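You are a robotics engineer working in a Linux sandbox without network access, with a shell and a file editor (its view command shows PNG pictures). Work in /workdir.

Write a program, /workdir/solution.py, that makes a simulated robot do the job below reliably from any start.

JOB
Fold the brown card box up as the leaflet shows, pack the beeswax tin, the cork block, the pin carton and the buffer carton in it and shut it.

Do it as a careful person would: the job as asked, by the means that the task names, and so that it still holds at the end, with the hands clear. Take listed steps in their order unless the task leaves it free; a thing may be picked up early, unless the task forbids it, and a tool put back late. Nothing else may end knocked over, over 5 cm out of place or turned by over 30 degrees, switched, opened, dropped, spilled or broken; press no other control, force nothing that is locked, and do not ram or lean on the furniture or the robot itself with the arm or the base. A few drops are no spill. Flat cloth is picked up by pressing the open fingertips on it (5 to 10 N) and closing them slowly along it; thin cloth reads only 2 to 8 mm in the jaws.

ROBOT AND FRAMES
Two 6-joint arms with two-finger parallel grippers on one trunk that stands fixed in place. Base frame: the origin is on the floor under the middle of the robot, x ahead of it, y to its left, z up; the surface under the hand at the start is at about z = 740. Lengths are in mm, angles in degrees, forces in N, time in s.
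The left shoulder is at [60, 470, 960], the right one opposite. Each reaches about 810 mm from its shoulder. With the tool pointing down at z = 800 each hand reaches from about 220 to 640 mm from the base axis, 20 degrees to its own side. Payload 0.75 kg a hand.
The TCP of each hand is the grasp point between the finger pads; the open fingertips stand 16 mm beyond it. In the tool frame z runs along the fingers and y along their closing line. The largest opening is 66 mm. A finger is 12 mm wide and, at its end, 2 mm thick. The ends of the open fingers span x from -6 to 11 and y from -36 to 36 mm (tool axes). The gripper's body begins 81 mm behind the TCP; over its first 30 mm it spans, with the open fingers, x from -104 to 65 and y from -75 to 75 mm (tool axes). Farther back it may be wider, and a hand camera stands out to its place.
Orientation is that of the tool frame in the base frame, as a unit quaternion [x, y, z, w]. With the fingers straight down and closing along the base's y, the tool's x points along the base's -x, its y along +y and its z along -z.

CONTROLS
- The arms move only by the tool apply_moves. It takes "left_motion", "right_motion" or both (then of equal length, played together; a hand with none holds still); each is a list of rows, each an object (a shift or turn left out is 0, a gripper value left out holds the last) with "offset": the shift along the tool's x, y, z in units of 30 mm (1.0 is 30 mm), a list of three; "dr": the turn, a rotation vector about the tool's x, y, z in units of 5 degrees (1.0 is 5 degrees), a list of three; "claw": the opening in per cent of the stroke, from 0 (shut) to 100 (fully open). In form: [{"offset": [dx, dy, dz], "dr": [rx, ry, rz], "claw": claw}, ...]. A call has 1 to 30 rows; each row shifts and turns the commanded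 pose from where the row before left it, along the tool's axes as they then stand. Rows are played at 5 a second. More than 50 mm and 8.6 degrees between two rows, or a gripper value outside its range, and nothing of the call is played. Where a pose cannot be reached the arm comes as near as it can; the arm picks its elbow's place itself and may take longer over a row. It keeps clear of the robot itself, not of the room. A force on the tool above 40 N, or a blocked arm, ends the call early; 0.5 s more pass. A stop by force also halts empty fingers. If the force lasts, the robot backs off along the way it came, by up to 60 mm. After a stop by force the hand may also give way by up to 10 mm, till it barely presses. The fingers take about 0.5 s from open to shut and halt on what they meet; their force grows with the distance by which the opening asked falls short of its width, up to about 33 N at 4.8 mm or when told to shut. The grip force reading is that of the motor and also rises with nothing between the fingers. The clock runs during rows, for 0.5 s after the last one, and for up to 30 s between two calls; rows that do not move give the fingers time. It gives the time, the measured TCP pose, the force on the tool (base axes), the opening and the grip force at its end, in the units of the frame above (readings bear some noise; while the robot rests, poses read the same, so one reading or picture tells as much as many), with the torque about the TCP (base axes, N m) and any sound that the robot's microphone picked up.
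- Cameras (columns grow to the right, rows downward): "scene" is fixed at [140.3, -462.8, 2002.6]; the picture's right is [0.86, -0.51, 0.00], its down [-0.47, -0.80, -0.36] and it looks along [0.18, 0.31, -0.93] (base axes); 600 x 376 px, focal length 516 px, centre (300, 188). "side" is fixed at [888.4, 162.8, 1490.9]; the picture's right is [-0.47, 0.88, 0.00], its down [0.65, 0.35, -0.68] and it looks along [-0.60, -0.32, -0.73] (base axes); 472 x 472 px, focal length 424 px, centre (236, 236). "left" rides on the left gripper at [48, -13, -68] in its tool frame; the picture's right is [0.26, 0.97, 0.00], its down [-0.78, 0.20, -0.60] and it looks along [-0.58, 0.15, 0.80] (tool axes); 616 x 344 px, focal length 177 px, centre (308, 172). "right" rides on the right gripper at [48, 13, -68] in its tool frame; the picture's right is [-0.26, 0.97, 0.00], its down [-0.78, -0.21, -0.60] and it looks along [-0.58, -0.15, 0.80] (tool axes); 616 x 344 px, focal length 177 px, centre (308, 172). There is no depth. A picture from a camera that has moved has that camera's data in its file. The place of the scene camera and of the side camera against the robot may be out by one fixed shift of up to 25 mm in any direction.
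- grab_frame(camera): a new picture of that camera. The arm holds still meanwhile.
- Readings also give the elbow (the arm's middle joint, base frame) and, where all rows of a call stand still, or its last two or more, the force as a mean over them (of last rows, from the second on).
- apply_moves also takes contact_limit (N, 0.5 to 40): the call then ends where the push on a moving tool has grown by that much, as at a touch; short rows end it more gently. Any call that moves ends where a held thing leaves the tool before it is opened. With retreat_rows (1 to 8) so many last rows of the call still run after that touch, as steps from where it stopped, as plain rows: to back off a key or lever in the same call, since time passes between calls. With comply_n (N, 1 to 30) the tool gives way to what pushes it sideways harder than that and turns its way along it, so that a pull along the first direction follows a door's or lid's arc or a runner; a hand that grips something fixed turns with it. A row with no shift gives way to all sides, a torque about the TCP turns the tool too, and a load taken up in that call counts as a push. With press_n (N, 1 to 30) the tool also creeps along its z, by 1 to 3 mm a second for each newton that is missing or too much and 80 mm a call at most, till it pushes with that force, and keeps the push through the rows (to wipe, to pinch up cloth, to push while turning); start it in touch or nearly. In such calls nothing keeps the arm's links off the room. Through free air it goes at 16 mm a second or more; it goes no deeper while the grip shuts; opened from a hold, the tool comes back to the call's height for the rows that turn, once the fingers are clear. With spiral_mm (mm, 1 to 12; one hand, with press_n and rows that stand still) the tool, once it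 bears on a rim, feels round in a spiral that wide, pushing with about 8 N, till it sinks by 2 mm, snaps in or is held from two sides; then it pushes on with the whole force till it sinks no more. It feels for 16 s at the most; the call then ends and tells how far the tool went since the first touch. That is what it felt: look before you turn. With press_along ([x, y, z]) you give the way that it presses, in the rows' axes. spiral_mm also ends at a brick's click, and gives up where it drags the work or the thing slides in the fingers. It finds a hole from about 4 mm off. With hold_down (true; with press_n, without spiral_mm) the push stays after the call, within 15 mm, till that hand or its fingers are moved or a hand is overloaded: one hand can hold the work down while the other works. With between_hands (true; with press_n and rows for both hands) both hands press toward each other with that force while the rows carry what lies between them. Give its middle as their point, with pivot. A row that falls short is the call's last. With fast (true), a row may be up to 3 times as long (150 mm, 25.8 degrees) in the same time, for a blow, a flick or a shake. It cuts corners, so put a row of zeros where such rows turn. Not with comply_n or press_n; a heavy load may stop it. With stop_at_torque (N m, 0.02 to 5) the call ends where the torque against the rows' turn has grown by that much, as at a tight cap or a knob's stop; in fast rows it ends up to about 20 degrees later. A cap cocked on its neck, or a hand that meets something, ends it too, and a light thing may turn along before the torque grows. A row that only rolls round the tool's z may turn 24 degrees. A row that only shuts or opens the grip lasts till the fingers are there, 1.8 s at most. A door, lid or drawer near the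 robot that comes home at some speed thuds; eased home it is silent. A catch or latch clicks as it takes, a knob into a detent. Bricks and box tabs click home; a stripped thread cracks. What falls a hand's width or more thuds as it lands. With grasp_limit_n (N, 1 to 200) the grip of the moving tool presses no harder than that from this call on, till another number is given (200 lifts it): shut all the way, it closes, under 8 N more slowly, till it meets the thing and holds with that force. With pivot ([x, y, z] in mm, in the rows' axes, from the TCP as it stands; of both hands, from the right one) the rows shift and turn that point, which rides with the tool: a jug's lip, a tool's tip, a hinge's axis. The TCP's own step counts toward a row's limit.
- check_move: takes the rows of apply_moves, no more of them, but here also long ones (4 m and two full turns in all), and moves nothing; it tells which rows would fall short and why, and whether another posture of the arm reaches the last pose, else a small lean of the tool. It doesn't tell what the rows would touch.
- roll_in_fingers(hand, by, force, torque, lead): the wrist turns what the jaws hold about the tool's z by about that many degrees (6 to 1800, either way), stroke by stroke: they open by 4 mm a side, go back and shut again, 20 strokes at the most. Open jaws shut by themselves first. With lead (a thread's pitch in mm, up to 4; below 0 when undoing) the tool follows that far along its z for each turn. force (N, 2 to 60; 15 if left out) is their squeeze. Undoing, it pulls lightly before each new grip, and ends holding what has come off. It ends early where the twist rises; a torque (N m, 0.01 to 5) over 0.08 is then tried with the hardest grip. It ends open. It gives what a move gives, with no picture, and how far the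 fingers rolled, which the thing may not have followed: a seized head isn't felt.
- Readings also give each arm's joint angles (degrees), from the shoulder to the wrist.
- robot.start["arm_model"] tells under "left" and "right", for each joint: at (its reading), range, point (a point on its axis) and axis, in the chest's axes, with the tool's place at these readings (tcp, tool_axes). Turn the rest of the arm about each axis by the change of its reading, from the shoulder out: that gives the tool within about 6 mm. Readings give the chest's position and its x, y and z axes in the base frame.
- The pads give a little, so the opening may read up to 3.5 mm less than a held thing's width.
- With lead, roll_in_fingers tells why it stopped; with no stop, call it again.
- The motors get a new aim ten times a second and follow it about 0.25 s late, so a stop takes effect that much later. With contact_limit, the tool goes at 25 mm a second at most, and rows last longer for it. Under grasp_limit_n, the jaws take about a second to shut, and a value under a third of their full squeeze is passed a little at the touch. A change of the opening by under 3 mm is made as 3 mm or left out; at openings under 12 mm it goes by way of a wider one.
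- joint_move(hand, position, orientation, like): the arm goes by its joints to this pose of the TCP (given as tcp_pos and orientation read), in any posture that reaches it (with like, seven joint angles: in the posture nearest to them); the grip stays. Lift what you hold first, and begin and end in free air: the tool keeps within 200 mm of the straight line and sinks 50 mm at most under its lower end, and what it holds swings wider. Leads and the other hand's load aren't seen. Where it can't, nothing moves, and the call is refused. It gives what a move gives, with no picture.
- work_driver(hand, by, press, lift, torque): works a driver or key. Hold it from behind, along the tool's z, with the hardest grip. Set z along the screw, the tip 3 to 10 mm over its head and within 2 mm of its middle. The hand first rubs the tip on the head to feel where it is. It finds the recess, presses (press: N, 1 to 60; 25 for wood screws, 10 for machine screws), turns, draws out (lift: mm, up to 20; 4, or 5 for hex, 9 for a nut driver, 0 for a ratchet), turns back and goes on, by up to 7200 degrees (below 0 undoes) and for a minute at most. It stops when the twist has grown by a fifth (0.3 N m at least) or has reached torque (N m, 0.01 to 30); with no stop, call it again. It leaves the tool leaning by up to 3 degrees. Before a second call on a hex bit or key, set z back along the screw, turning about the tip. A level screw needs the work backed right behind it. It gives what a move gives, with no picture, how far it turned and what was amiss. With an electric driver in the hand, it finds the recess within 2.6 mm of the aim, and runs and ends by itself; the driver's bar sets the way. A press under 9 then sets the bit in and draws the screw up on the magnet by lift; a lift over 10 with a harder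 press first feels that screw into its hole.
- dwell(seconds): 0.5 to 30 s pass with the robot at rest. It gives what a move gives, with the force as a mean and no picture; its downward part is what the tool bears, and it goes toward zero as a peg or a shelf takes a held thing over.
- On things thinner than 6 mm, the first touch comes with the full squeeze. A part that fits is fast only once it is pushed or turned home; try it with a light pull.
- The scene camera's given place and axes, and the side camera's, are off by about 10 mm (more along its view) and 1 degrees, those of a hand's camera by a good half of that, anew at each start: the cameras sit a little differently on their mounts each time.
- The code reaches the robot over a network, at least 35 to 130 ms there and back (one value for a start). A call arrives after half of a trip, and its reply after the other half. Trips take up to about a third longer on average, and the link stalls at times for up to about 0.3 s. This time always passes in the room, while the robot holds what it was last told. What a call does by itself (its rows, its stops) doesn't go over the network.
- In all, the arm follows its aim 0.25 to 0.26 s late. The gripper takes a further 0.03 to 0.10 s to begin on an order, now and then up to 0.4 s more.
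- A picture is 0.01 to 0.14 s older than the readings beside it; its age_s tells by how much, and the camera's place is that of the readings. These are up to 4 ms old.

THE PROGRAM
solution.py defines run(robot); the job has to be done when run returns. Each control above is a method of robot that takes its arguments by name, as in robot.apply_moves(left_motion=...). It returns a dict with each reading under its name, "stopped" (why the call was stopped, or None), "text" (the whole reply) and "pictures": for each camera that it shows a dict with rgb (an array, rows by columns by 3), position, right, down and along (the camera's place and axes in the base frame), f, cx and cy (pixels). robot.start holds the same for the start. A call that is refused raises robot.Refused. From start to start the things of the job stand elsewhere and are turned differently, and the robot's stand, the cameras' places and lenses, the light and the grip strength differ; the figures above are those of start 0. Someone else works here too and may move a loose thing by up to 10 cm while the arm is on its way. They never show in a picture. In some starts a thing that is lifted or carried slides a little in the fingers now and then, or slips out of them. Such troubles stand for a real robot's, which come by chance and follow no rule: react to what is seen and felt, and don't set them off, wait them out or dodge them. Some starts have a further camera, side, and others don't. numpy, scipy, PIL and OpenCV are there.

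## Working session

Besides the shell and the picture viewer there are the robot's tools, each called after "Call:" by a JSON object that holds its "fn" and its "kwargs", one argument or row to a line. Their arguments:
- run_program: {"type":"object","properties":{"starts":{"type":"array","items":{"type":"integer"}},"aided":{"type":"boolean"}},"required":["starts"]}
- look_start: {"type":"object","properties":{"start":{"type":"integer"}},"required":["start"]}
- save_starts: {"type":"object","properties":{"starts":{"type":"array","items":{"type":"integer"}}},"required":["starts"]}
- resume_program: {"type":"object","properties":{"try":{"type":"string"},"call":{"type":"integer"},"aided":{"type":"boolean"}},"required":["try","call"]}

Start 0 reads:
time: 0.0
left_tcp_pos: [282.0, 59.4, 1049.6]
left_orientation: [0.003, 1.0, 0.008, -0.005]
left_wrist_force: [0.2, -0.2, -0.5]
left_moment: [-0.02, 0.0, -0.01]
left_grip_width: 66.0
left_grasp_force: 0.2
left_joint angles: [61.6, 23.1, 0.0, 59.9, 0.1, 98.1, 61.2]
left_elbow: [141.9, 317.9, 1213.2]
right_tcp_pos: [398.4, -281.2, 967.8]
right_orientation: [-0.002, 1.0, -0.004, -0.005]
right_wrist_force: [0.4, 0.3, -0.1]
right_moment: [-0.01, 0.01, 0.02]
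right_grip_width: 66.0
right_grasp_force: 0.1
right_joint angles: [29.2, 8.1, 0.0, 97.5, -0.1, 75.1, 29.0]
right_elbow: [147.8, -421.2, 1249.0]
chest position: [-0.2, 0.1, 960.1]
chest axes: [[1.0, -0.0004, 0.0], [0.0004, 1.0, 0.0], [0.0, 0.0, 1.0]]
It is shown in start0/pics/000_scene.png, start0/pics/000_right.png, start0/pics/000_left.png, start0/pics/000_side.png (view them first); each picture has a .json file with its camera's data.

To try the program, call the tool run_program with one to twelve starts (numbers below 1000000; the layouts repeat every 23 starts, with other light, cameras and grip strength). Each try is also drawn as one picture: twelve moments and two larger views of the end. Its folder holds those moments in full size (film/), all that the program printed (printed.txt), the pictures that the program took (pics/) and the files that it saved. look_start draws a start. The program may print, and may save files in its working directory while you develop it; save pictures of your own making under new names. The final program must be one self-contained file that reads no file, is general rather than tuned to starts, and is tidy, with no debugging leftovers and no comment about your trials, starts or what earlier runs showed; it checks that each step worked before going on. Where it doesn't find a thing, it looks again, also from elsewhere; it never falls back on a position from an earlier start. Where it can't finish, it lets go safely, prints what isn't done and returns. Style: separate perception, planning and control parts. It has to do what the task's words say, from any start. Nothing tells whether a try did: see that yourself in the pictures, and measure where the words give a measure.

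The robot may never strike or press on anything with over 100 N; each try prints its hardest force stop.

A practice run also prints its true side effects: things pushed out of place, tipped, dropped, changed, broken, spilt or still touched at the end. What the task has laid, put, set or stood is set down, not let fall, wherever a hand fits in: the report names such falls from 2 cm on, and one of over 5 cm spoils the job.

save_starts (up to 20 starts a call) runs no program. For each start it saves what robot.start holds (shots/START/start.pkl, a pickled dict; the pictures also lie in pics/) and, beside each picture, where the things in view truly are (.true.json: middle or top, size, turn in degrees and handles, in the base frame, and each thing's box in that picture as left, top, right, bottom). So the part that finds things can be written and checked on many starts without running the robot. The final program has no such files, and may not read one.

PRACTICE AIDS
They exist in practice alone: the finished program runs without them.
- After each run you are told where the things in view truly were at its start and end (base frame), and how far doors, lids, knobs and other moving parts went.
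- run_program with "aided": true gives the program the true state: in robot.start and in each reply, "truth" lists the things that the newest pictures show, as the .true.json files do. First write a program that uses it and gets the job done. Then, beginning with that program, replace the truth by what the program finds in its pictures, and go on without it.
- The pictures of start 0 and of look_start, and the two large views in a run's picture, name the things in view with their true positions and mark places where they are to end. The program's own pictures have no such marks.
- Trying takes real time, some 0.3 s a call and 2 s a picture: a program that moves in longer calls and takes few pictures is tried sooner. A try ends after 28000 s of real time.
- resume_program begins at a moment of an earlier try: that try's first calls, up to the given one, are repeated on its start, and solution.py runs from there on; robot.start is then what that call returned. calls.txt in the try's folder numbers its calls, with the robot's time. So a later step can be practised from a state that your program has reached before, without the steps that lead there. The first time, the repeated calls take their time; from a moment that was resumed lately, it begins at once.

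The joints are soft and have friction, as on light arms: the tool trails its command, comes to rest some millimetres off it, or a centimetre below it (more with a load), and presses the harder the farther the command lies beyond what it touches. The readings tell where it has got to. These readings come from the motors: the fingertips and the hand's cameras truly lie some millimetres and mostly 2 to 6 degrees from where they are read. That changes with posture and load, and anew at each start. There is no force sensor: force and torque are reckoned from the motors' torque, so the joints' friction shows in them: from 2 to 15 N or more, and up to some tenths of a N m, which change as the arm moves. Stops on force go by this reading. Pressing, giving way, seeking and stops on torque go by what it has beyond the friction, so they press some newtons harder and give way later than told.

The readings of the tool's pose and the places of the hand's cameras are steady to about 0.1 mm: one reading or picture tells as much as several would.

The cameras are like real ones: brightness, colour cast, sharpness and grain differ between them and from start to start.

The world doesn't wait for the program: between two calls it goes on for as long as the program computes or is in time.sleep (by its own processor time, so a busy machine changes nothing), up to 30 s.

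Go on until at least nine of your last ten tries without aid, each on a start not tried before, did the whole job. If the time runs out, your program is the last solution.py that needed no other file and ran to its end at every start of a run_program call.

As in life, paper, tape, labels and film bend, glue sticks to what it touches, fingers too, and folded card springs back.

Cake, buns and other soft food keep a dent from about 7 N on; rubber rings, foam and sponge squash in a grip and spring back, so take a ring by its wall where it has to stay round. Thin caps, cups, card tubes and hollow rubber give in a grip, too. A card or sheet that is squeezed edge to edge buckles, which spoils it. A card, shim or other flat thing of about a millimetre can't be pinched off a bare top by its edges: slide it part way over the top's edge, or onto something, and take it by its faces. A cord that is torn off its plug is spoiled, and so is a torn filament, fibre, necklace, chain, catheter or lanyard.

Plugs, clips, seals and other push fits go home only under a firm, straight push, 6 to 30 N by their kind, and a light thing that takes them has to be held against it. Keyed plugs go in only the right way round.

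```bash
cd /workdir; ls -laR . | head -50; for f in start0/pics/*.json; do echo $f; cat $f; echo; done; nproc; free -g; python3 -V
```

```text
.:
total 16
drwxr-xr-x  4 agent agent 4096 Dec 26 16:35 .
drwxr-xr-x 22 root  root  4096 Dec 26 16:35 ..
drwxr-xr-x  2 agent agent 4096 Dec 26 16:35 pics
drwxr-xr-x  3 agent agent 4096 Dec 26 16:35 start0

./pics:
total 8
drwxr-xr-x 2 agent agent 4096 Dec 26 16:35 .
drwxr-xr-x 4 agent agent 4096 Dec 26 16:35 ..

./start0:
total 12
drwxr-xr-x 3 agent agent 4096 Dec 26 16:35 .
drwxr-xr-x 4 agent agent 4096 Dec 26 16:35 ..
drwxr-xr-x 2 agent agent 4096 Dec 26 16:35 pics

./start0/pics:
total 1384
drwxr-xr-x 2 agent agent   4096 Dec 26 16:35 .
drwxr-xr-x 3 agent agent   4096 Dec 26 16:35 ..
-rw-r--r-- 1 agent agent    191 Jan  1  1970 000_left.json
-rw-r--r-- 1 agent agent 322967 Jan  1  1970 000_left.png
-rw-r--r-- 1 agent agent    197 Jan  1  1970 000_right.json
-rw-r--r-- 1 agent agent 317814 Jan  1  1970 000_right.png
-rw-r--r-- 1 agent agent    195 Jan  1  1970 000_scene.json
-rw-r--r-- 1 agent agent 396087 Jan  1  1970 000_scene.png
-rw-r--r-- 1 agent agent    196 Jan  1  1970 000_side.json
-rw-r--r-- 1 agent agent 350473 Jan  1  1970 000_side.png
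start0/pics/000_left.json
{"position": [235.5, 45.9, 1118.4], "right": [-0.2513, 0.9677, 0.018], "down": [0.782, 0.192, 0.5929], "along": [0.5704, 0.163, -0.8051], "f": 177.4, "cx": 308.0, "cy": 172.0, "age_s": 0.039}
start0/pics/000_right.json
{"position": [351.3, -267.8, 1036.9], "right": [0.2517, 0.9677, -0.01], "down": [0.7829, -0.1975, 0.5899], "along": [0.5689, -0.1564, -0.8074], "f": 177.4, "cx": 308.0, "cy": 172.0, "age_s": 0.018}
start0/pics/000_scene.json
{"position": [140.3, -462.8, 2002.6], "right": [0.8619, -0.507, 0.0], "down": [-0.4729, -0.8039, -0.3608], "along": [0.1829, 0.311, -0.9326], "f": 516.5, "cx": 300.0, "cy": 188.0, "age_s": 0.071}
start0/pics/000_side.json
{"position": [888.4, 162.8, 1490.9], "right": [-0.4742, 0.8804, 0.0], "down": [0.6456, 0.3477, -0.6799], "along": [-0.5986, -0.3224, -0.7333], "f": 424.1, "cx": 236.0, "cy": 236.0, "age_s": 0.102}
2
               total        used        free      shared  buff/cache   available
Mem:               3           0           3           0           0           3
Swap:              0           0           0
Python 3.13.15
```

View /workdir/start0/pics/000_scene.png

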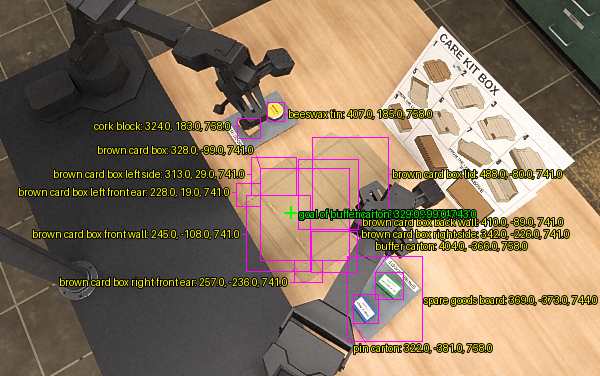

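View /workdir/start0/pics/000_side.png

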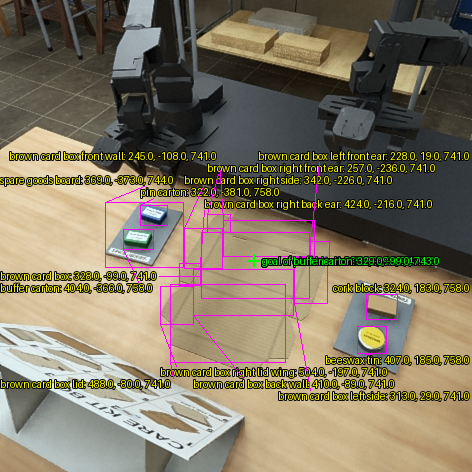

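View /workdir/start0/pics/000_left.png

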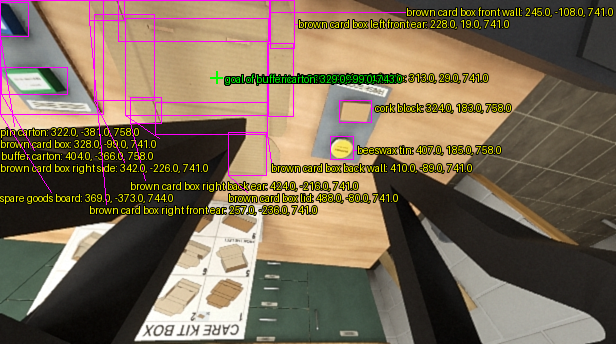

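View /workdir/start0/pics/000_right.png

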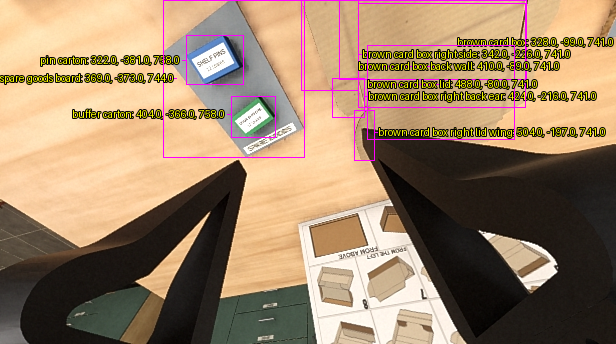

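Call:
{"fn": "save_starts", "kwargs": {
  "starts": [0,1,2,3,4,5,6,7,8,9,10,11,12,13,14,15,16,17,18,19]
}}

```text
shots/0: start.pkl, pics/000_scene.true.json, pics/000_right.true.json, pics/000_left.true.json, pics/000_side.true.json
shots/1: start.pkl, pics/000_scene.true.json, pics/000_right.true.json, pics/000_left.true.json, pics/000_side.true.json
shots/2: start.pkl, pics/000_scene.true.json, pics/000_right.true.json, pics/000_left.true.json, pics/000_side.true.json
shots/3: start.pkl, pics/000_scene.true.json, pics/000_right.true.json, pics/000_left.true.json, pics/000_side.true.json
shots/4: start.pkl, pics/000_scene.true.json, pics/000_right.true.json, pics/000_left.true.json, pics/000_side.true.json
shots/5: start.pkl, pics/000_scene.true.json, pics/000_right.true.json, pics/000_left.true.json, pics/000_side.true.json
shots/6: start.pkl, pics/000_scene.true.json, pics/000_right.true.json, pics/000_left.true.json, pics/000_side.true.json
shots/7: start.pkl, pics/000_scene.true.json, pics/000_right.true.json, pics/000_left.true.json, pics/000_side.true.json
shots/8: start.pkl, pics/000_scene.true.json, pics/000_right.true.json, pics/000_left.true.json, pics/000_side.true.json
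shots/9: start.pkl, pics/000_scene.true.json, pics/000_right.true.json, pics/000_left.true.json, pics/000_side.true.json
shots/10: start.pkl, pics/000_scene.true.json, pics/000_right.true.json, pics/000_left.true.json, pics/000_side.true.json
shots/11: start.pkl, pics/000_scene.true.json, pics/000_right.true.json, pics/000_left.true.json, pics/000_side.true.json
shots/12: start.pkl, pics/000_scene.true.json, pics/000_right.true.json, pics/000_left.true.json, pics/000_side.true.json
shots/13: start.pkl, pics/000_scene.true.json, pics/000_right.true.json, pics/000_left.true.json, pics/000_side.true.json
shots/14: start.pkl, pics/000_scene.true.json, pics/000_right.true.json, pics/000_left.true.json, pics/000_side.true.json
shots/15: start.pkl, pics/000_scene.true.json, pics/000_right.true.json, pics/000_left.true.json, pics/000_side.true.json
shots/16: start.pkl, pics/000_scene.true.json, pics/000_right.true.json, pics/000_left.true.json, pics/000_side.true.json
shots/17: start.pkl, pics/000_scene.true.json, pics/000_right.true.json, pics/000_left.true.json, pics/000_side.true.json
shots/18: start.pkl, pics/000_scene.true.json, pics/000_right.true.json, pics/000_left.true.json, pics/000_side.true.json
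shots/19: start.pkl, pics/000_scene.true.json, pics/000_right.true.json, pics/000_left.true.json, pics/000_side.true.json
```

```bash
cd /workdir; ls shots/0 shots/0/pics; python3 -c "
import json
for c in ['scene','side','left','right']:
    print(c)
    d=json.load(open(f'shots/0/pics/000_{c}.true.json'))
    print(json.dumps(d)[:6000])
"; python3 -c "
import pickle
d=pickle.load(open('shots/0/start.pkl','rb'))
for k,v in d.items():
    if k!='pictures': print(k,':',v)
print({k:list(v.keys()) for k,v in d['pictures'].items()})
"; pip list 2>/dev/null
```

```text
shots/0:
pics
start.pkl

shots/0/pics:
000_left.json
000_left.png
000_left.true.json
000_right.json
000_right.png
000_right.true.json
000_scene.json
000_scene.png
000_scene.true.json
000_side.json
000_side.png
000_side.true.json
scene
{"time_s": 0.0, "things": [{"name": "brown card box", "centre": [328.0, -99.0, 741.0], "size": [213.0, 123.0, 3.0], "yaw": -83.0, "tilt": 0, "foot_top_z": [740.0, 743.0], "box": [260, 168, 349, 260]}, {"name": "beeswax tin", "centre": [407.0, 185.0, 758.0], "size": [51.0, 51.0, 18.0], "yaw": -88.0, "tilt": 0, "foot_top_z": [749.0, 767.0], "box": [267, 102, 284, 121]}, {"name": "brown card box inside", "top": [329.0, -99.0, 743.0], "size": [186.0, 86.0], "yaw": -83.0}, {"name": "cork block", "centre": [324.0, 183.0, 758.0], "size": [56.0, 36.0, 18.0], "yaw": -80.0, "tilt": 0, "foot_top_z": [749.0, 767.0], "box": [237, 118, 260, 138]}, {"name": "pin carton", "centre": [322.0, -381.0, 758.0], "size": [56.0, 36.0, 18.0], "yaw": 95.0, "tilt": 0, "foot_top_z": [749.0, 767.0], "box": [353, 294, 378, 323]}, {"name": "buffer carton", "centre": [404.0, -366.0, 758.0], "size": [56.0, 36.0, 18.0], "yaw": 106.0, "tilt": 0, "foot_top_z": [749.0, 767.0], "box": [375, 272, 403, 299]}, {"name":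 "brown card box right back ear", "centre": [424.0, -216.0, 741.0], "handles": [[442.0, -210.0, 741.0]], "moves": "turns", "axis": [0.11, -0.99, 0.0], "pivot": [400.0, -220.0, 741.0], "now": 0.0, "shut_open": [90.0, 0.0]}, {"name": "brown card box right side", "centre": [342.0, -226.0, 741.0], "moves": "turns", "axis": [-0.99, -0.11, 0.0], "pivot": [340.0, -205.0, 741.0], "now": 0.0, "shut_open": [90.0, 0.0], "box": [311, 231, 357, 272]}, {"name": "spare goods board", "centre": [369.0, -373.0, 744.0], "size": [120.0, 180.0, 9.0], "yaw": 100.0, "tilt": 0, "foot_top_z": [740.0, 749.0], "box": [347, 256, 422, 341]}, {"name": "brown card box right lid wing", "centre": [504.0, -197.0, 741.0], "handles": [[515.0, -207.0, 741.0]], "moves": "turns", "axis": [-0.99, -0.11, 0.0], "pivot": [500.0, -182.0, 741.0], "now": 0.0, "shut_open": [90.0, 0.0]}, {"name": "brown card box right front ear", "centre": [257.0, -236.0, 741.0], "handles": [[236.0, -234.0, 741.0]], "moves": "turns", "axis": [-0.11, 0.99, 0.0], "pivot": [285.0, -233.0, 741.0], "now": -0.0, "shut_open": [90.0, 0.0], "box": [294, 260, 322, 282]}, {"name": "brown card box back wall", "centre": [410.0, -89.0, 741.0], "moves": "turns", "axis": [0.11, -0.99, 0.0], "pivot": [389.0, -92.0, 741.0], "now": -0.0, "shut_open": [90.0, 0.0], "box": [298, 159, 358, 229]}, {"name": "brown card box left side", "centre": [313.0, 29.0, 741.0], "moves": "turns", "axis": [0.99, 0.11, 0.0], "pivot": [316.0, 7.0, 741.0], "now": 0.0, "shut_open": [90.0, 0.0], "box": [251, 157, 296, 195]}, {"name": "brown card box left front ear", "centre": [228.0, 19.0, 741.0], "handles": [[209.0, 8.0, 741.0]], "moves": "turns", "axis": [-0.11, 0.99, 0.0], "pivot": [255.0, 23.0, 741.0], "now": -0.0, "shut_open": [90.0, 0.0], "box": [236, 183, 260, 206]}, {"name":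 "brown card box lid", "centre": [488.0, -80.0, 741.0], "moves": "turns", "axis": [0.11, -0.99, 0.0], "pivot": [432.0, -87.0, 741.0], "now": -0.0, "shut_open": [90.0, 0.0], "box": [312, 137, 388, 214]}, {"name": "brown card box front wall", "centre": [245.0, -108.0, 741.0], "moves": "turns", "axis": [-0.11, 0.99, 0.0], "pivot": [267.0, -106.0, 741.0], "now": -0.0, "shut_open": [90.0, 0.0], "box": [246, 195, 310, 271]}]}
side
{"time_s": 0.0, "things": [{"name": "brown card box", "centre": [328.0, -99.0, 741.0], "size": [213.0, 123.0, 3.0], "yaw": -83.0, "tilt": 0, "foot_top_z": [740.0, 743.0], "box": [201, 232, 309, 298]}, {"name": "beeswax tin", "centre": [407.0, 185.0, 758.0], "size": [51.0, 51.0, 18.0], "yaw": -88.0, "tilt": 0, "foot_top_z": [749.0, 767.0], "box": [357, 326, 386, 353]}, {"name": "brown card box inside", "top": [329.0, -99.0, 743.0], "size": [186.0, 86.0], "yaw": -83.0}, {"name": "cork block", "centre": [324.0, 183.0, 758.0], "size": [56.0, 36.0, 18.0], "yaw": -80.0, "tilt": 0, "foot_top_z": [749.0, 767.0], "box": [366, 294, 397, 319]}, {"name": "pin carton", "centre": [322.0, -381.0, 758.0], "size": [56.0, 36.0, 18.0], "yaw": 95.0, "tilt": 0, "foot_top_z": [749.0, 767.0], "box": [140, 205, 167, 225]}, {"name": "buffer carton", "centre": [404.0, -366.0, 758.0], "size": [56.0, 36.0, 18.0], "yaw": 106.0, "tilt": 0, "foot_top_z": [749.0, 767.0], "box": [123, 229, 153, 249]}, {"name": "brown card box right back ear", "centre": [424.0, -216.0, 741.0], "handles": [[442.0, -210.0, 741.0]], "moves": "turns", "axis": [0.11, -0.99, 0.0], "pivot": [400.0, -220.0, 741.0], "now": 0.0, "shut_open": [90.0, 0.0], "box": [179, 263, 200, 285]}, {"name": "brown card box right side", "centre": [342.0, -226.0, 741.0], "moves": "turns", "axis": [-0.99, -0.11, 0.0], "pivot":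 [340.0, -205.0, 741.0], "now": 0.0, "shut_open": [90.0, 0.0], "box": [184, 228, 222, 268]}, {"name": "spare goods board", "centre": [369.0, -373.0, 744.0], "size": [120.0, 180.0, 9.0], "yaw": 100.0, "tilt": 0, "foot_top_z": [740.0, 749.0], "box": [105, 202, 183, 267]}, {"name": "brown card box right lid wing", "centre": [504.0, -197.0, 741.0], "handles": [[515.0, -207.0, 741.0]], "moves": "turns", "axis": [-0.99, -0.11, 0.0], "pivot": [500.0, -182.0, 741.0], "now": 0.0, "shut_open": [90.0, 0.0], "box": [160, 286, 193, 324]}, {"name": "brown card box right front ear", "centre": [257.0, -236.0, 741.0], "handles": [[236.0, -234.0, 741.0]], "moves": "turns", "axis": [-0.11, 0.99, 0.0], "pivot": [285.0, -233.0, 741.0], "now": -0.0, "shut_open": [90.0, 0.0], "box": [207, 214, 230, 232]}, {"name": "brown card box back wall", "centre": [410.0, -89.0, 741.0], "moves": "turns", "axis": [0.11, -0.99, 0.0], "pivot": [389.0, -92.0, 741.0], "now": -0.0, "shut_open": [90.0, 0.0], "box": [193, 269, 293, 315]}, {"name": "brown card box left side", "centre": [313.0, 29.0, 741.0], "moves": "turns", "axis": [0.99, 0.11, 0.0], "pivot": [316.0, 7.0, 741.0], "now": 0.0, "shut_open": [90.0, 0.0], "box": [294, 257, 327, 303]}, {"name": "brown card box left front ear", "centre": [228.0, 19.0, 741.0], "handles": [[209.0, 8.0, 741.0]], "moves": "turns", "axis": [-0.11, 0.99, 0.0], "pivot": [255.0, 23.0, 741.0], "now": -0.0, "shut_open": [90.0, 0.0], "box": [310, 241, 329, 262]}, {"name": "brown card box lid", "centre": [488.0, -80.0, 741.0], "moves": "turns", "axis": [0.11, -0.99, 0.0], "pivot": [432.0, -87.0, 741.0], "now": -0.0, "shut_open": [90.0, 0.0], "box": [170, 284, 285, 362]}, {"name": "brown card box front wall", "centre": [245.0, -108.0, 741.0], "moves": "turns", "axis": [-0.11, 0.99, 0.0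], "pivot": [267.0, -106.0, 741.0], "now": -0.0, "shut_open": [90.0, 0.0], "box": [223, 220, 314, 256]}]}
left
{"time_s": 0.0, "things": [{"name": "brown card box", "centre": [328.0, -99.0, 741.0], "size": [213.0, 123.0, 3.0], "yaw": -83.0, "tilt": 0, "foot_top_z": [740.0, 743.0], "box": [125, 18, 268, 115]}, {"name": "beeswax tin", "centre": [407.0, 185.0, 758.0], "size": [51.0, 51.0, 18.0], "yaw": -88.0, "tilt": 0, "foot_top_z": [749.0, 767.0], "box": [330, 136, 353, 159]}, {"name": "brown card box inside", "top": [329.0, -99.0, 743.0], "size": [186.0, 86.0], "yaw": -83.0}, {"name": "cork block", "centre": [324.0, 183.0, 758.0], "size": [56.0, 36.0, 18.0], "yaw": -80.0, "tilt": 0, "foot_top_z": [749.0, 767.0], "box": [339, 100, 371, 122]}, {"name": "pin carton", "centre": [322.0, -381.0, 758.0], "size": [56.0, 36.0, 18.0], "yaw": 95.0, "tilt": 0, "foot_top_z": [749.0, 767.0], "box": [0, 2, 28, 36]}, {"name": "buffer carton", "centre": [404.0, -366.0, 758.0], "size": [56.0, 36.0, 18.0], "yaw": 106.0, "tilt": 0, "foot_top_z": [749.0, 767.0], "box": [1, 67, 67, 94]}, {"name": "brown card box right back ear", "centre": [424.0, -216.0, 741.0], "handles": [[442.0, -210.0, 741.0]], "moves": "turns", "axis": [0.11, -0.99, 0.0], "pivot": [400.0, -220.0, 741.0], "now": 0.0, "shut_open": [90.0, 0.0], "box": [130, 97, 161, 123]}, {"name": "brown card box right side", "centre": [342.0, -226.0, 741.0], "moves": "turns", "axis": [-0.99, -0.11, 0.0], "pivot": [340.0, -205.0, 741.0], "now": 0.0, "shut_open": [90.0, 0.0], "box": [94, 14, 154, 100]}, {"name": "spare goods board", "centre": [369.0, -373.0, 744.0], "size": [120.0, 180.0, 9.0], "yaw": 100.0, "tilt": 0, "foot_top_z": [740.0, 749.0], "box": [0, 0, 103, 114]}, {"name": "brown card box right lid wing", "centre": [504.0, -197.0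, 741.0], "handles": [[515.0, -207.0, 741.0]], "moves": "turns", "axis": [-0.99, -0.11, 0.0], "pivot": [500.0, -182.0, 741.0], "now": 0.0, "shut_open": [90.0, 0.0]}, {"name": "brown card box right front ear", "centre": [257.0, -236.0, 741.0], "handles": [[236.0, -234.0, 741.0]], "moves": "turns", "axis": [-0.11, 0.99, 0.0], "pivot": [285.0, -233.0, 741.0], "now": -0.0, "shut_open": [90.0, 0.0], "box": [89, 0, 124, 20]}, {"name": "brown card box back wall", "centre": [410.0, -89.0, 741.0], "moves": "turns", "axis": [0.11, -0.99, 0.0], "pivot": [389.0, -92.0, 741.0], "now": -0.0, "shut_open": [90.0, 0.0], "box": [155, 102, 267, 134]}, {"name": "brown card box left side", "centre": [313.0, 29.0, 741.0], "moves": "turns", "axis": [0.99, 0.11, 0.0], "pivot": [316.0, 7.0, 741.0], "now": 0.0, "shut_open": [90.0, 0.0], "box": [267, 43, 293, 116]}, {"name": "brown card box left front ear", "centre": [228.0, 19.0, 741.0], "handles": [[209.0, 8.0, 741.0]], "moves": "turns", "axis": [-0.11, 0.99, 0.0], "pivot": [255.0, 23.0, 741.0], "now": -0.0, "shut_open": [90.0, 0.0], "box": [270, 0, 294, 48]}, {"name": "brown card box lid", "centre": [488.0, -80.0, 741.0], "moves": "turns", "axis": [0.11, -0.99, 0.0], "pivot": [432.0, -87.0, 741.0], "now": -0.0, "shut_open": [90.0, 0.0], "box": [228, 132, 266, 175]}, {"name": "brown card box front wall", "centre": [245.0, -108.0, 741.0], "moves": "turns", "axis": [-0.11, 0.99, 0.0], "pivot": [267.0, -106.0, 741.0], "now": -0.0, "shut_open": [90.0, 0.0], "box": [118, 0, 269, 41]}]}
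right
{"time_s": 0.0, "things": [{"name": "brown card box", "centre": [328.0, -99.0, 741.0], "size": [213.0, 123.0, 3.0], "yaw": -83.0, "tilt": 0, "foot_top_z": [740.0, 743.0], "box": [339, 0, 526, 79]}, {"name": "beeswax tin", "centre": [407.0, 185.0, 758.0], "size": [51.0, 51.0, 18.0], "yaw": -88.0, "tilt": 0, "foot_top_z": [749.0, 767.0]}, {"name": "brown card box inside", "top": [329.0, -99.0, 743.0], "size": [186.0, 86.0], "yaw": -83.0}, {"name": "cork block", "centre": [324.0, 183.0, 758.0], "size": [56.0, 36.0, 18.0], "yaw": -80.0, "tilt": 0, "foot_top_z": [749.0, 767.0]}, {"name": "pin carton", "centre": [322.0, -381.0, 758.0], "size": [56.0, 36.0, 18.0], "yaw": 95.0, "tilt": 0, "foot_top_z": [749.0, 767.0], "box": [186, 35, 243, 84]}, {"name": "buffer carton", "centre": [404.0, -366.0, 758.0], "size": [56.0, 36.0, 18.0], "yaw": 106.0, "tilt": 0, "foot_top_z": [749.0, 767.0], "box": [231, 96, 275, 137]}, {"name": "brown card box right back ear", "centre": [424.0, -216.0, 741.0], "handles": [[442.0, -210.0, 741.0]], "moves": "turns", "axis": [0.11, -0.99, 0.0], "pivot": [400.0, -220.0, 741.0], "now": 0.0, "shut_open": [90.0, 0.0], "box": [332, 78, 364, 117]}, {"name": "brown card box right side", "centre": [342.0, -226.0, 741.0], "moves": "turns", "axis": [-0.99, -0.11, 0.0], "pivot": [340.0, -205.0, 741.0], "now": 0.0, "shut_open": [90.0, 0.0], "box": [301, 0, 358, 90]}, {"name": "spare goods board", "centre": [369.0, -373.0, 744.0], "size": [120.0, 180.0, 9.0], "yaw": 100.0, "tilt": 0, "foot_top_z": [740.0, 749.0], "box": [163, 0, 304, 157]}, {"name": "brown card box right lid wing", "centre": [504.0, -197.0, 741.0], "handles": [[515.0, -207.0, 741.0]], "moves": "turns", "axis": [-0.99, -0.11, 0.0], "pivot": [500.0, -182.0, 741.0], "now": 0.0, "shut_open": [90.0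, 0.0], "box": [354, 110, 374, 160]}, {"name": "brown card box right front ear", "centre": [257.0, -236.0, 741.0], "handles": [[236.0, -234.0, 741.0]], "moves": "turns", "axis": [-0.11, 0.99, 0.0], "pivot": [285.0, -233.0, 741.0], "now": -0.0, "shut_open": [90.0, 0.0]}, {"name": "brown card box back wall", "centre": [410.0, -89.0, 741.0], "moves": "turns", "axis": [0.11, -0.99, 0.0], "pivot": [389.0, -92.0, 741.0], "now": -0.0, "shut_open": [90.0, 0.0], "box": [358, 3, 525, 107]}, {"name": "brown card box left side", "centre": [313.0, 29.0, 741.0], "moves": "turns", "axis": [0.99, 0.11, 0.0], "pivot": [316.0, 7.0, 741.0], "now": 0.0, "shut_open": [90.0, 0.0]}, {"name": "brown card box left front ear", "centre": [228.0, 19.0, 741.0], "handles": [[209.0, 8.0, 741.0]], "moves": "turns", "axis": [-0.11, 0.99, 0.0], "pivot": [255.0, 23.0, 741.0], "now": -0.0, "shut_open": [90.0, 0.0]}, {"name": "brown card box lid", "centre": [488.0, -80.0, 741.0], "moves": "turns", "axis": [0.11, -0.99, 0.0], "pivot": [432.0, -87.0, 741.0], "now": -0.0, "shut_open": [90.0, 0.0], "box": [367, 45, 514, 139]}, {"name": "brown card box front wall", "centre": [245.0, -108.0, 741.0], "moves": "turns", "axis": [-0.11, 0.99, 0.0], "pivot": [267.0, -106.0, 741.0], "now": -0.0, "shut_open": [90.0, 0.0]}]}
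stopped : None
text : time: 0.0
left_tcp_pos: [282.0, 59.4, 1049.6]
left_orientation: [0.003, 1.0, 0.008, -0.005]
left_wrist_force: [0.2, -0.2, -0.5]
left_moment: [-0.02, 0.0, -0.01]
left_grip_width: 66.0
left_grasp_force: 0.2
left_joint angles: [61.6, 23.1, 0.0, 59.9, 0.1, 98.1, 61.2]
left_elbow: [141.9, 317.9, 1213.2]
right_tcp_pos: [398.4, -281.2, 967.8]
right_orientation: [-0.002, 1.0, -0.004, -0.005]
right_wrist_force: [0.4, 0.3, -0.1]
right_moment: [-0.01, 0.01, 0.02]
right_grip_width: 66.0
right_grasp_force: 0.1
right_joint angles: [29.2, 8.1, 0.0, 97.5, -0.1, 75.1, 29.0]
right_elbow: [147.8, -421.2, 1249.0]
chest position: [-0.2, 0.1, 960.1]
chest axes: [[1.0, -0.0004, 0.0], [0.0004, 1.0, 0.0], [0.0, 0.0, 1.0]]
time : 0.0
left_tcp_pos : [282.0, 59.4, 1049.6]
left_orientation : [0.003, 1.0, 0.008, -0.005]
left_wrist_force : [0.2, -0.2, -0.5]
left_moment : [-0.02, 0.0, -0.01]
left_grip_width : 66.0
left_grasp_force : 0.2
left_joint angles : [61.6, 23.1, 0.0, 59.9, 0.1, 98.1, 61.2]
left_elbow : [141.9, 317.9, 1213.2]
right_tcp_pos : [398.4, -281.2, 967.8]
right_orientation : [-0.002, 1.0, -0.004, -0.005]
right_wrist_force : [0.4, 0.3, -0.1]
right_moment : [-0.01, 0.01, 0.02]
right_grip_width : 66.0
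right_grasp_force : 0.1
right_joint angles : [29.2, 8.1, 0.0, 97.5, -0.1, 75.1, 29.0]
right_elbow : [147.8, -421.2, 1249.0]
chest position : [-0.2, 0.1, 960.1]
chest axes : [[1.0, -0.0004, 0.0], [0.0004, 1.0, 0.0], [0.0, 0.0, 1.0]]
arm_model : {'left': {'at': [61.57, 23.09, 0.0, 59.91, 0.06, 98.06, 61.22], 'range': [[-175.0, 175.0], [-104.0, 70.0], [0.0, 0.0], [2.0, 178.0], [-175.0, 175.0], [-105.0, 126.0], [-175.0, 175.0]], 'point': [[60.0, 470.0, -48.0], [60.0, 470.0, 0.0], [60.0, 470.0, 0.0], [142.1, 318.4, 252.6], [236.6, 143.8, 277.0], [283.8, 56.5, 289.2], [282.8, 58.1, 184.4]], 'axis': [[0.0, 0.0, -1.0], [0.8794, 0.476, 0.0], [0.0, 0.0, 0.0], [0.8794, 0.476, 0.0], [-0.4725, 0.8729, -0.1219], [0.8795, 0.4759, -0.001], [0.0097, -0.0157, 0.9998]], 'slides': [False, False, False, False, False, False, False], 'tcp': [282.0, 59.6, 89.5], 'tool_axes': [[-0.9999, 0.0055, 0.009], [0.0056, 0.9999, 0.0157], [-0.0089, 0.0157, -0.9998]]}, 'right': {'at': [29.23, 8.15, 0.0, 97.5, -0.09, 75.14, 29.01], 'range': [[-175.0, 175.0], [-104.0, 70.0], [0.0, 0.0], [2.0, 178.0], [-175.0, 175.0], [-105.0, 126.0], [-175.0, 175.0]], 'point': [[60.0, -470.0, -48.1], [60.0, -470.0, 0.0], [60.0, -470.0, 0.0], [148.6, -420.5, 288.5], [316.6, -326.4, 234.6], [400.7, -279.4, 207.6], [399.5, -280.3, 102.9]], 'axis': [[0.0, 0.0, 1.0], [-0.4883, 0.8727, 0.0], [0.0, 0.0, 0.0], [-0.4883, 0.8727, 0.0], [0.8403, 0.4702, -0.2698], [-0.4887, 0.8725, -0.0016], [-0.0113, -0.0081, -0.9999]], 'slides': [False, False, False, False, False, False, False], 'tcp': [398.5, -281.0, 7.9], 'tool_axes': [[-0.9999, -0.0035, 0.0105], [-0.0035, 1.0, -0.0081], [-0.0105, -0.0081, -0.9999]]}}
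{'scene': ['position', 'right', 'down', 'along', 'f', 'cx', 'cy', 'age_s', 'rgb'], 'right': ['position', 'right', 'down', 'along', 'f', 'cx', 'cy', 'age_s', 'rgb'], 'left': ['position', 'right', 'down', 'along', 'f', 'cx', 'cy', 'age_s', 'rgb'], 'side': ['position', 'right', 'down', 'along', 'f', 'cx', 'cy', 'age_s', 'rgb']}
```

Call:
{"fn": "save_starts", "kwargs": {
  "starts": [20,21,22]
}}

```text
shots/20: start.pkl, pics/000_scene.true.json, pics/000_right.true.json, pics/000_left.true.json, pics/000_side.true.json
shots/21: start.pkl, pics/000_scene.true.json, pics/000_right.true.json, pics/000_left.true.json, pics/000_side.true.json
shots/22: start.pkl, pics/000_scene.true.json, pics/000_right.true.json, pics/000_left.true.json, pics/000_side.true.json
```

```bash
cd /workdir; mkdir -p v; python3 -c "
import json,os
for s in range(23):
    d=json.load(open(f'shots/{s}/pics/000_scene.true.json'))
    print(s, sorted(f for f in os.listdir(f'shots/{s}/pics') if f.endswith('png')))
    for t in d['things']:
        if 'size' in t: print('   ',t['name'],t.get('centre',t.get('top')),t['size'],t['yaw'])
    print('    ', [t['name'][15:] for t in d['things'] if 'size' not in t])
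"; python3 -c "
import cv2,numpy as np
im=cv2.imread('shots/0/pics/000_scene.png')
cv2.imwrite('v/a.png',cv2.resize(im[0:376,180:600],None,fx=3.5,fy=3.5,interpolation=cv2.INTER_CUBIC))
im=cv2.imread('shots/0/pics/000_side.png')
cv2.imwrite('v/b.png',cv2.resize(im[170:472,0:472],None,fx=3.5,fy=3.5,interpolation=cv2.INTER_CUBIC))
"; python3 -c "import cv2,scipy,numpy,PIL;print(cv2.__version__,scipy.__version__,numpy.__version__,PIL.__version__)"; python3 -c "import matplotlib"; python3 -c "import mujoco"; which gcc g++
```

```text
0 ['000_left.png', '000_right.png', '000_scene.png', '000_side.png']
    brown card box [328.0, -99.0, 741.0] [213.0, 123.0, 3.0] -83.0
    beeswax tin [407.0, 185.0, 758.0] [51.0, 51.0, 18.0] -88.0
    brown card box inside [329.0, -99.0, 743.0] [186.0, 86.0] -83.0
    cork block [324.0, 183.0, 758.0] [56.0, 36.0, 18.0] -80.0
    pin carton [322.0, -381.0, 758.0] [56.0, 36.0, 18.0] 95.0
    buffer carton [404.0, -366.0, 758.0] [56.0, 36.0, 18.0] 106.0
    spare goods board [369.0, -373.0, 744.0] [120.0, 180.0, 9.0] 100.0
     ['right back ear', 'right side', 'right lid wing', 'right front ear', 'back wall', 'left side', 'left front ear', 'lid', 'front wall']
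1 ['000_left.png', '000_right.png', '000_scene.png', '000_side.png']
    brown card box [257.0, -84.0, 741.0] [213.0, 123.0, 3.0] -115.0
    beeswax tin [462.0, 240.0, 758.0] [51.0, 51.0, 18.0] -47.0
    brown card box inside [259.0, -85.0, 743.0] [186.0, 86.0] -115.0
    cork block [402.0, 183.0, 758.0] [56.0, 36.0, 18.0] -39.0
    pin carton [453.0, -425.0, 758.0] [56.0, 36.0, 18.0] -134.0
    buffer carton [388.0, -373.0, 758.0] [56.0, 36.0, 18.0] -123.0
    spare goods board [415.0, -395.0, 744.0] [120.0, 180.0, 9.0] -129.0
    finish goods board [427.0, 207.0, 744.0] [120.0, 180.0, 9.0] -47.0
     ['left side', 'left back ear', 'left front ear', 'left lid wing', 'back wall', 'right lid wing', 'front wall', 'lid']
2 ['000_left.png', '000_right.png', '000_scene.png', '000_side.png']
    brown card box [389.0, 21.0, 741.0] [213.0, 123.0, 3.0] -96.0
    beeswax tin [581.0, 278.0, 758.0] [51.0, 51.0, 18.0] -77.0
    brown card box inside [391.0, 20.0, 743.0] [186.0, 86.0] -96.0
    cork block [500.0, 260.0, 758.0] [56.0, 36.0, 18.0] -69.0
    pin carton [426.0, -344.0, 758.0] [56.0, 36.0, 18.0] 138.0
    buffer carton [477.0, -278.0, 758.0] [56.0, 36.0, 18.0] 149.0
    spare goods board [455.0, -306.0, 744.0] [120.0, 180.0, 9.0] 143.0
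     ['left front ear', 'left side', 'front wall', 'wall top', 'right side', 'inner wall', 'right back ear', 'right front ear', 'left back ear']
3 ['000_left.png', '000_right.png', '000_scene.png', '000_side.png']
    brown card box [317.0, -69.0, 741.0] [213.0, 123.0, 3.0] -106.0
    beeswax tin [427.0, 209.0, 758.0] [51.0, 51.0, 18.0] 106.0
    brown card box inside [319.0, -70.0, 743.0] [186.0, 86.0] -106.0
    cork block [507.0, 232.0, 758.0] [56.0, 36.0, 18.0] 114.0
    pin carton [391.0, -324.0, 758.0] [56.0, 36.0, 18.0] 23.0
    buffer carton [430.0, -397.0, 758.0] [56.0, 36.0, 18.0] 34.0
    spare goods board [413.0, -366.0, 744.0] [120.0, 180.0, 9.0] 28.0
     ['right lid wing', 'right back ear', 'left front ear', 'left side', 'right side', 'front wall', 'lid', 'wall top', 'lid flap']
4 ['000_left.png', '000_right.png', '000_scene.png', '000_side.png']
    brown card box [364.0, -168.0, 741.0] [213.0, 123.0, 3.0] -88.0
    beeswax tin [420.0, 192.0, 758.0] [51.0, 51.0, 18.0] -60.0
    brown card box inside [365.0, -168.0, 743.0] [186.0, 86.0] -88.0
    cork block [348.0, 151.0, 758.0] [56.0, 36.0, 18.0] -52.0
    pin carton [507.0, -416.0, 758.0] [56.0, 36.0, 18.0] 18.0
    buffer carton [539.0, -493.0, 758.0] [56.0, 36.0, 18.0] 29.0
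    finish goods board [379.0, 168.0, 744.0] [120.0, 180.0, 9.0] -60.0
     ['left side', 'left front ear', 'left back ear', 'left lid wing', 'front wall', 'back wall', 'wall top', 'inner wall', 'right side']
5 ['000_left.png', '000_right.png', '000_scene.png', '000_side.png']
    brown card box [261.0, -46.0, 741.0] [213.0, 123.0, 3.0] -99.0
    beeswax tin [409.0, 264.0, 758.0] [51.0, 51.0, 18.0] -3.0
    brown card box inside [263.0, -46.0, 743.0] [186.0, 86.0] -99.0
    cork block [404.0, 181.0, 758.0] [56.0, 36.0, 18.0] 5.0
    pin carton [439.0, -376.0, 758.0] [56.0, 36.0, 18.0] -120.0
    buffer carton [364.0, -340.0, 758.0] [56.0, 36.0, 18.0] -109.0
    spare goods board [396.0, -355.0, 744.0] [120.0, 180.0, 9.0] -115.0
     ['right lid wing', 'right back ear', 'left side', 'left back ear', 'left front ear', 'back wall', 'front wall', 'right side', 'wall top']
6 ['000_left.png', '000_right.png', '000_scene.png', '000_side.png']
    brown card box [269.0, -83.0, 741.0] [213.0, 123.0, 3.0] -101.0
    beeswax tin [417.0, 142.0, 758.0] [51.0, 51.0, 18.0] -144.0
    brown card box inside [271.0, -83.0, 743.0] [186.0, 86.0] -101.0
    cork block [368.0, 209.0, 758.0] [56.0, 36.0, 18.0] -136.0
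    pin carton [347.0, -349.0, 758.0] [56.0, 36.0, 18.0] -49.0
    buffer carton [290.0, -409.0, 758.0] [56.0, 36.0, 18.0] -38.0
    finish goods board [389.0, 181.0, 744.0] [120.0, 180.0, 9.0] -144.0
     ['left back ear', 'left side', 'left lid wing', 'back wall', 'left front ear', 'lid', 'front wall', 'wall top', 'lid flap']
7 ['000_left.png', '000_right.png', '000_scene.png', '000_side.png']
    brown card box [319.0, -68.0, 741.0] [213.0, 123.0, 3.0] -92.0
    beeswax tin [453.0, 238.0, 758.0] [51.0, 51.0, 18.0] -112.0
    brown card box inside [321.0, -68.0, 743.0] [186.0, 86.0] -92.0
    cork block [376.0, 269.0, 758.0] [56.0, 36.0, 18.0] -104.0
    pin carton [330.0, -309.0, 758.0] [56.0, 36.0, 18.0] -7.0
    buffer carton [327.0, -392.0, 758.0] [56.0, 36.0, 18.0] 4.0
    spare goods board [329.0, -357.0, 744.0] [120.0, 180.0, 9.0] -2.0
     ['right back ear', 'right side', 'right lid wing', 'left side', 'back wall', 'right front ear', 'left back ear', 'left front ear', 'lid']
8 ['000_left.png', '000_right.png', '000_scene.png', '000_side.png']
    brown card box [290.0, 7.0, 741.0] [213.0, 123.0, 3.0] -103.0
    beeswax tin [427.0, 248.0, 758.0] [51.0, 51.0, 18.0] -124.0
    brown card box inside [292.0, 6.0, 743.0] [186.0, 86.0] -103.0
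    cork block [358.0, 295.0, 758.0] [56.0, 36.0, 18.0] -116.0
    pin carton [461.0, -275.0, 758.0] [56.0, 36.0, 18.0] -110.0
    buffer carton [381.0, -253.0, 758.0] [56.0, 36.0, 18.0] -99.0
    spare goods board [415.0, -263.0, 744.0] [120.0, 180.0, 9.0] -105.0
    finish goods board [387.0, 275.0, 744.0] [120.0, 180.0, 9.0] -124.0
     ['right lid wing', 'right back ear', 'right side', 'lid', 'back wall', 'left back ear', 'left side', 'lid flap']
9 ['000_left.png', '000_right.png', '000_scene.png', '000_side.png']
    brown card box [337.0, -117.0, 741.0] [213.0, 123.0, 3.0] -81.0
    beeswax tin [430.0, 264.0, 758.0] [51.0, 51.0, 18.0] 15.0
    brown card box inside [338.0, -117.0, 743.0] [186.0, 86.0] -81.0
    cork block [452.0, 184.0, 758.0] [56.0, 36.0, 18.0] 23.0
    pin carton [533.0, -396.0, 758.0] [56.0, 36.0, 18.0] -109.0
    buffer carton [452.0, -377.0, 758.0] [56.0, 36.0, 18.0] -98.0
    finish goods board [443.0, 218.0, 744.0] [120.0, 180.0, 9.0] 15.0
     ['left side', 'left back ear', 'right side', 'left front ear', 'left lid wing', 'right front ear', 'right back ear', 'front wall', 'back wall']
10 ['000_left.png', '000_right.png', '000_scene.png', '000_side.png']
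    brown card box [280.0, -70.0, 741.0] [213.0, 123.0, 3.0] -64.0
    beeswax tin [388.0, 239.0, 758.0] [51.0, 51.0, 18.0] 116.0
    brown card box inside [281.0, -70.0, 743.0] [186.0, 86.0] -64.0
    cork block [462.0, 276.0, 758.0] [56.0, 36.0, 18.0] 124.0
    pin carton [439.0, -334.0, 758.0] [56.0, 36.0, 18.0] -77.0
    buffer carton [360.0, -359.0, 758.0] [56.0, 36.0, 18.0] -66.0
    spare goods board [393.0, -348.0, 744.0] [120.0, 180.0, 9.0] -72.0
    finish goods board [431.0, 260.0, 744.0] [120.0, 180.0, 9.0] 116.0
     ['left lid wing', 'left back ear', 'lid', 'back wall', 'left side', 'lid flap', 'right side', 'right back ear']
11 ['000_left.png', '000_right.png', '000_scene.png', '000_side.png']
    brown card box [370.0, 13.0, 741.0] [213.0, 123.0, 3.0] -67.0
    beeswax tin [566.0, 365.0, 758.0] [51.0, 51.0, 18.0] -45.0
    brown card box inside [372.0, 13.0, 743.0] [186.0, 86.0] -67.0
    cork block [507.0, 307.0, 758.0] [56.0, 36.0, 18.0] -37.0
    pin carton [487.0, -202.0, 758.0] [56.0, 36.0, 18.0] 35.0
    buffer carton [540.0, -266.0, 758.0] [56.0, 36.0, 18.0] 46.0
    spare goods board [518.0, -239.0, 744.0] [120.0, 180.0, 9.0] 40.0
     ['right side', 'right front ear', 'left back ear', 'right back ear', 'left side', 'left lid wing', 'front wall', 'wall top', 'inner wall']
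12 ['000_left.png', '000_right.png', '000_scene.png', '000_side.png']
    brown card box [367.0, -39.0, 741.0] [213.0, 123.0, 3.0] -112.0
    beeswax tin [404.0, 274.0, 758.0] [51.0, 51.0, 18.0] 63.0
    brown card box inside [368.0, -40.0, 743.0] [186.0, 86.0] -112.0
    cork block [478.0, 236.0, 758.0] [56.0, 36.0, 18.0] 71.0
    pin carton [390.0, -289.0, 758.0] [56.0, 36.0, 18.0] -49.0
    buffer carton [332.0, -349.0, 758.0] [56.0, 36.0, 18.0] -38.0
    spare goods board [357.0, -324.0, 744.0] [120.0, 180.0, 9.0] -44.0
     ['right back ear', 'right side', 'right lid wing', 'back wall', 'right front ear', 'lid', 'front wall', 'left front ear', 'wall top']
13 ['000_left.png', '000_right.png', '000_scene.png', '000_side.png']
    brown card box [313.0, -140.0, 742.0] [213.0, 123.0, 3.0] -60.0
    beeswax tin [459.0, 142.0, 758.0] [51.0, 51.0, 18.0] -103.0
    brown card box inside [314.0, -139.0, 743.0] [186.0, 86.0] -60.0
    cork block [378.0, 161.0, 758.0] [56.0, 36.0, 18.0] -95.0
    pin carton [290.0, -377.0, 758.0] [56.0, 36.0, 18.0] 73.0
    buffer carton [371.0, -395.0, 758.0] [56.0, 36.0, 18.0] 84.0
    spare goods board [337.0, -388.0, 745.0] [120.0, 180.0, 9.0] 78.0
    finish goods board [412.0, 153.0, 744.0] [120.0, 180.0, 9.0] -103.0
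     ['left back ear', 'left side', 'left lid wing', 'right front ear', 'left front ear', 'back wall', 'right side', 'lid']
14 ['000_left.png', '000_right.png', '000_scene.png', '000_side.png']
    brown card box [322.0, -123.0, 741.0] [213.0, 123.0, 3.0] -82.0
    beeswax tin [354.0, 260.0, 758.0] [51.0, 51.0, 18.0] 2.0
    brown card box inside [324.0, -123.0, 743.0] [186.0, 86.0] -82.0
    cork block [356.0, 177.0, 758.0] [56.0, 36.0, 18.0] 10.0
    pin carton [450.0, -346.0, 758.0] [56.0, 36.0, 18.0] -77.0
    buffer carton [371.0, -372.0, 758.0] [56.0, 36.0, 18.0] -66.0
    spare goods board [404.0, -361.0, 744.0] [120.0, 180.0, 9.0] -72.0
    finish goods board [355.0, 212.0, 744.0] [120.0, 180.0, 9.0] 2.0
     ['left back ear', 'left side', 'left lid wing', 'left front ear', 'back wall', 'lid', 'right back ear', 'right side']
15 ['000_left.png', '000_right.png', '000_scene.png', '000_side.png']
    brown card box [314.0, -58.0, 741.0] [213.0, 123.0, 3.0] -70.0
    beeswax tin [442.0, 199.0, 758.0] [51.0, 51.0, 18.0] -84.0
    brown card box inside [316.0, -58.0, 743.0] [186.0, 86.0] -70.0
    cork block [359.0, 190.0, 758.0] [56.0, 36.0, 18.0] -76.0
    pin carton [425.0, -366.0, 758.0] [56.0, 36.0, 18.0] -58.0
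    buffer carton [359.0, -416.0, 758.0] [56.0, 36.0, 18.0] -47.0
    spare goods board [387.0, -395.0, 744.0] [120.0, 180.0, 9.0] -53.0
    finish goods board [394.0, 194.0, 744.0] [120.0, 180.0, 9.0] -84.0
     ['left back ear', 'left side', 'back wall', 'left lid wing', 'lid', 'left front ear', 'front wall', 'right side']
16 ['000_left.png', '000_right.png', '000_scene.png', '000_side.png']
    brown card box [361.0, -98.0, 741.0] [213.0, 123.0, 3.0] -70.0
    beeswax tin [403.0, 248.0, 758.0] [51.0, 51.0, 18.0] 16.0
    brown card box inside [363.0, -97.0, 743.0] [186.0, 86.0] -70.0
    cork block [426.0, 169.0, 758.0] [56.0, 36.0, 18.0] 24.0
    pin carton [374.0, -415.0, 758.0] [56.0, 36.0, 18.0] 172.0
    buffer carton [378.0, -332.0, 758.0] [56.0, 36.0, 18.0] -177.0
    spare goods board [376.0, -367.0, 744.0] [120.0, 180.0, 9.0] 177.0
     ['right front ear', 'right side', 'left side', 'left front ear', 'front wall', 'right back ear', 'wall top', 'left back ear', 'inner wall']
17 ['000_left.png', '000_right.png', '000_scene.png', '000_side.png']
    brown card box [394.0, -70.0, 741.0] [213.0, 123.0, 3.0] -71.0
    beeswax tin [379.0, 270.0, 758.0] [51.0, 51.0, 18.0] -130.0
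    brown card box inside [396.0, -69.0, 743.0] [186.0, 86.0] -71.0
    cork block [316.0, 324.0, 758.0] [56.0, 36.0, 18.0] -122.0
    pin carton [509.0, -264.0, 758.0] [56.0, 36.0, 18.0] -19.0
    buffer carton [489.0, -344.0, 758.0] [56.0, 36.0, 18.0] -8.0
    spare goods board [498.0, -310.0, 744.0] [120.0, 180.0, 9.0] -14.0
     ['right front ear', 'right side', 'front wall', 'wall top', 'inner wall', 'left side', 'right back ear', 'left back ear', 'left front ear']
18 ['000_left.png', '000_right.png', '000_scene.png', '000_side.png']
    brown card box [319.0, -54.0, 741.0] [213.0, 123.0, 3.0] -85.0
    beeswax tin [325.0, 183.0, 758.0] [51.0, 51.0, 18.0] 134.0
    brown card box inside [321.0, -54.0, 743.0] [186.0, 86.0] -85.0
    cork block [385.0, 240.0, 758.0] [56.0, 36.0, 18.0] 142.0
    pin carton [312.0, -390.0, 758.0] [56.0, 36.0, 18.0] 54.0
    buffer carton [384.0, -433.0, 758.0] [56.0, 36.0, 18.0] 65.0
    finish goods board [360.0, 216.0, 744.0] [120.0, 180.0, 9.0] 134.0
     ['left side', 'left back ear', 'left front ear', 'right side', 'left lid wing', 'back wall', 'right back ear', 'right front ear', 'front wall']
19 ['000_left.png', '000_right.png', '000_scene.png', '000_side.png']
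    brown card box [401.0, 5.0, 741.0] [213.0, 123.0, 3.0] -92.0
    beeswax tin [466.0, 332.0, 758.0] [51.0, 51.0, 18.0] 50.0
    brown card box inside [403.0, 5.0, 743.0] [186.0, 86.0] -92.0
    cork block [530.0, 278.0, 758.0] [56.0, 36.0, 18.0] 58.0
    pin carton [435.0, -262.0, 758.0] [56.0, 36.0, 18.0] 54.0
    buffer carton [507.0, -305.0, 758.0] [56.0, 36.0, 18.0] 65.0
     ['left front ear', 'left side', 'right front ear', 'front wall', 'right side', 'wall top', 'inner wall', 'left back ear', 'right back ear', 'back wall']
20 ['000_left.png', '000_right.png', '000_scene.png', '000_side.png']
    brown card box [342.0, 4.0, 741.0] [213.0, 123.0, 3.0] -64.0
    beeswax tin [394.0, 274.0, 758.0] [51.0, 51.0, 18.0] 144.0
    brown card box inside [343.0, 5.0, 743.0] [186.0, 86.0] -64.0
    cork block [443.0, 341.0, 758.0] [56.0, 36.0, 18.0] 152.0
    pin carton [351.0, -255.0, 758.0] [56.0, 36.0, 18.0] -44.0
    buffer carton [299.0, -320.0, 758.0] [56.0, 36.0, 18.0] -33.0
    finish goods board [422.0, 313.0, 744.0] [120.0, 180.0, 9.0] 144.0
     ['left back ear', 'left lid wing', 'back wall', 'left side', 'lid', 'lid flap', 'left front ear', 'front wall', 'right lid wing']
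21 ['000_left.png', '000_right.png', '000_scene.png', '000_side.png']
    brown card box [281.0, -66.0, 741.0] [213.0, 123.0, 3.0] -70.0
    beeswax tin [384.0, 229.0, 758.0] [51.0, 51.0, 18.0] -87.0
    brown card box inside [283.0, -65.0, 743.0] [186.0, 86.0] -70.0
    cork block [301.0, 225.0, 758.0] [56.0, 36.0, 18.0] -79.0
    pin carton [313.0, -396.0, 758.0] [56.0, 36.0, 18.0] -172.0
    buffer carton [295.0, -315.0, 758.0] [56.0, 36.0, 18.0] -161.0
    spare goods board [303.0, -349.0, 744.0] [120.0, 180.0, 9.0] -167.0
    finish goods board [336.0, 227.0, 744.0] [120.0, 180.0, 9.0] -87.0
     ['left back ear', 'left lid wing', 'left side', 'back wall', 'lid', 'right side', 'right back ear', 'right front ear']
22 ['000_left.png', '000_right.png', '000_scene.png', '000_side.png']
    brown card box [354.0, 11.0, 741.0] [213.0, 123.0, 3.0] -119.0
    beeswax tin [325.0, 327.0, 758.0] [51.0, 51.0, 18.0] 152.0
    brown card box inside [355.0, 10.0, 743.0] [186.0, 86.0] -119.0
    cork block [364.0, 400.0, 758.0] [56.0, 36.0, 18.0] 160.0
    pin carton [386.0, -266.0, 758.0] [56.0, 36.0, 18.0] -96.0
    buffer carton [303.0, -265.0, 758.0] [56.0, 36.0, 18.0] -85.0
    spare goods board [338.0, -265.0, 744.0] [120.0, 180.0, 9.0] -91.0
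     ['right side', 'right front ear', 'right back ear', 'front wall', 'wall top', 'inner wall', 'back wall', 'right lid wing', 'left front ear']
4.12.0 1.16.1 2.3.5 12.3.0Traceback (most recent call last):
  File "<string>", line 1, in <module>
    import matplotlib
ModuleNotFoundError: No module named 'matplotlib'
which: no gcc in (/usr/local/sbin:/usr/local/bin:/usr/sbin:/usr/bin:/sbin:/bin)
which: no g++ in (/usr/local/sbin:/usr/local/bin:/usr/sbin:/usr/bin:/sbin:/bin)
```

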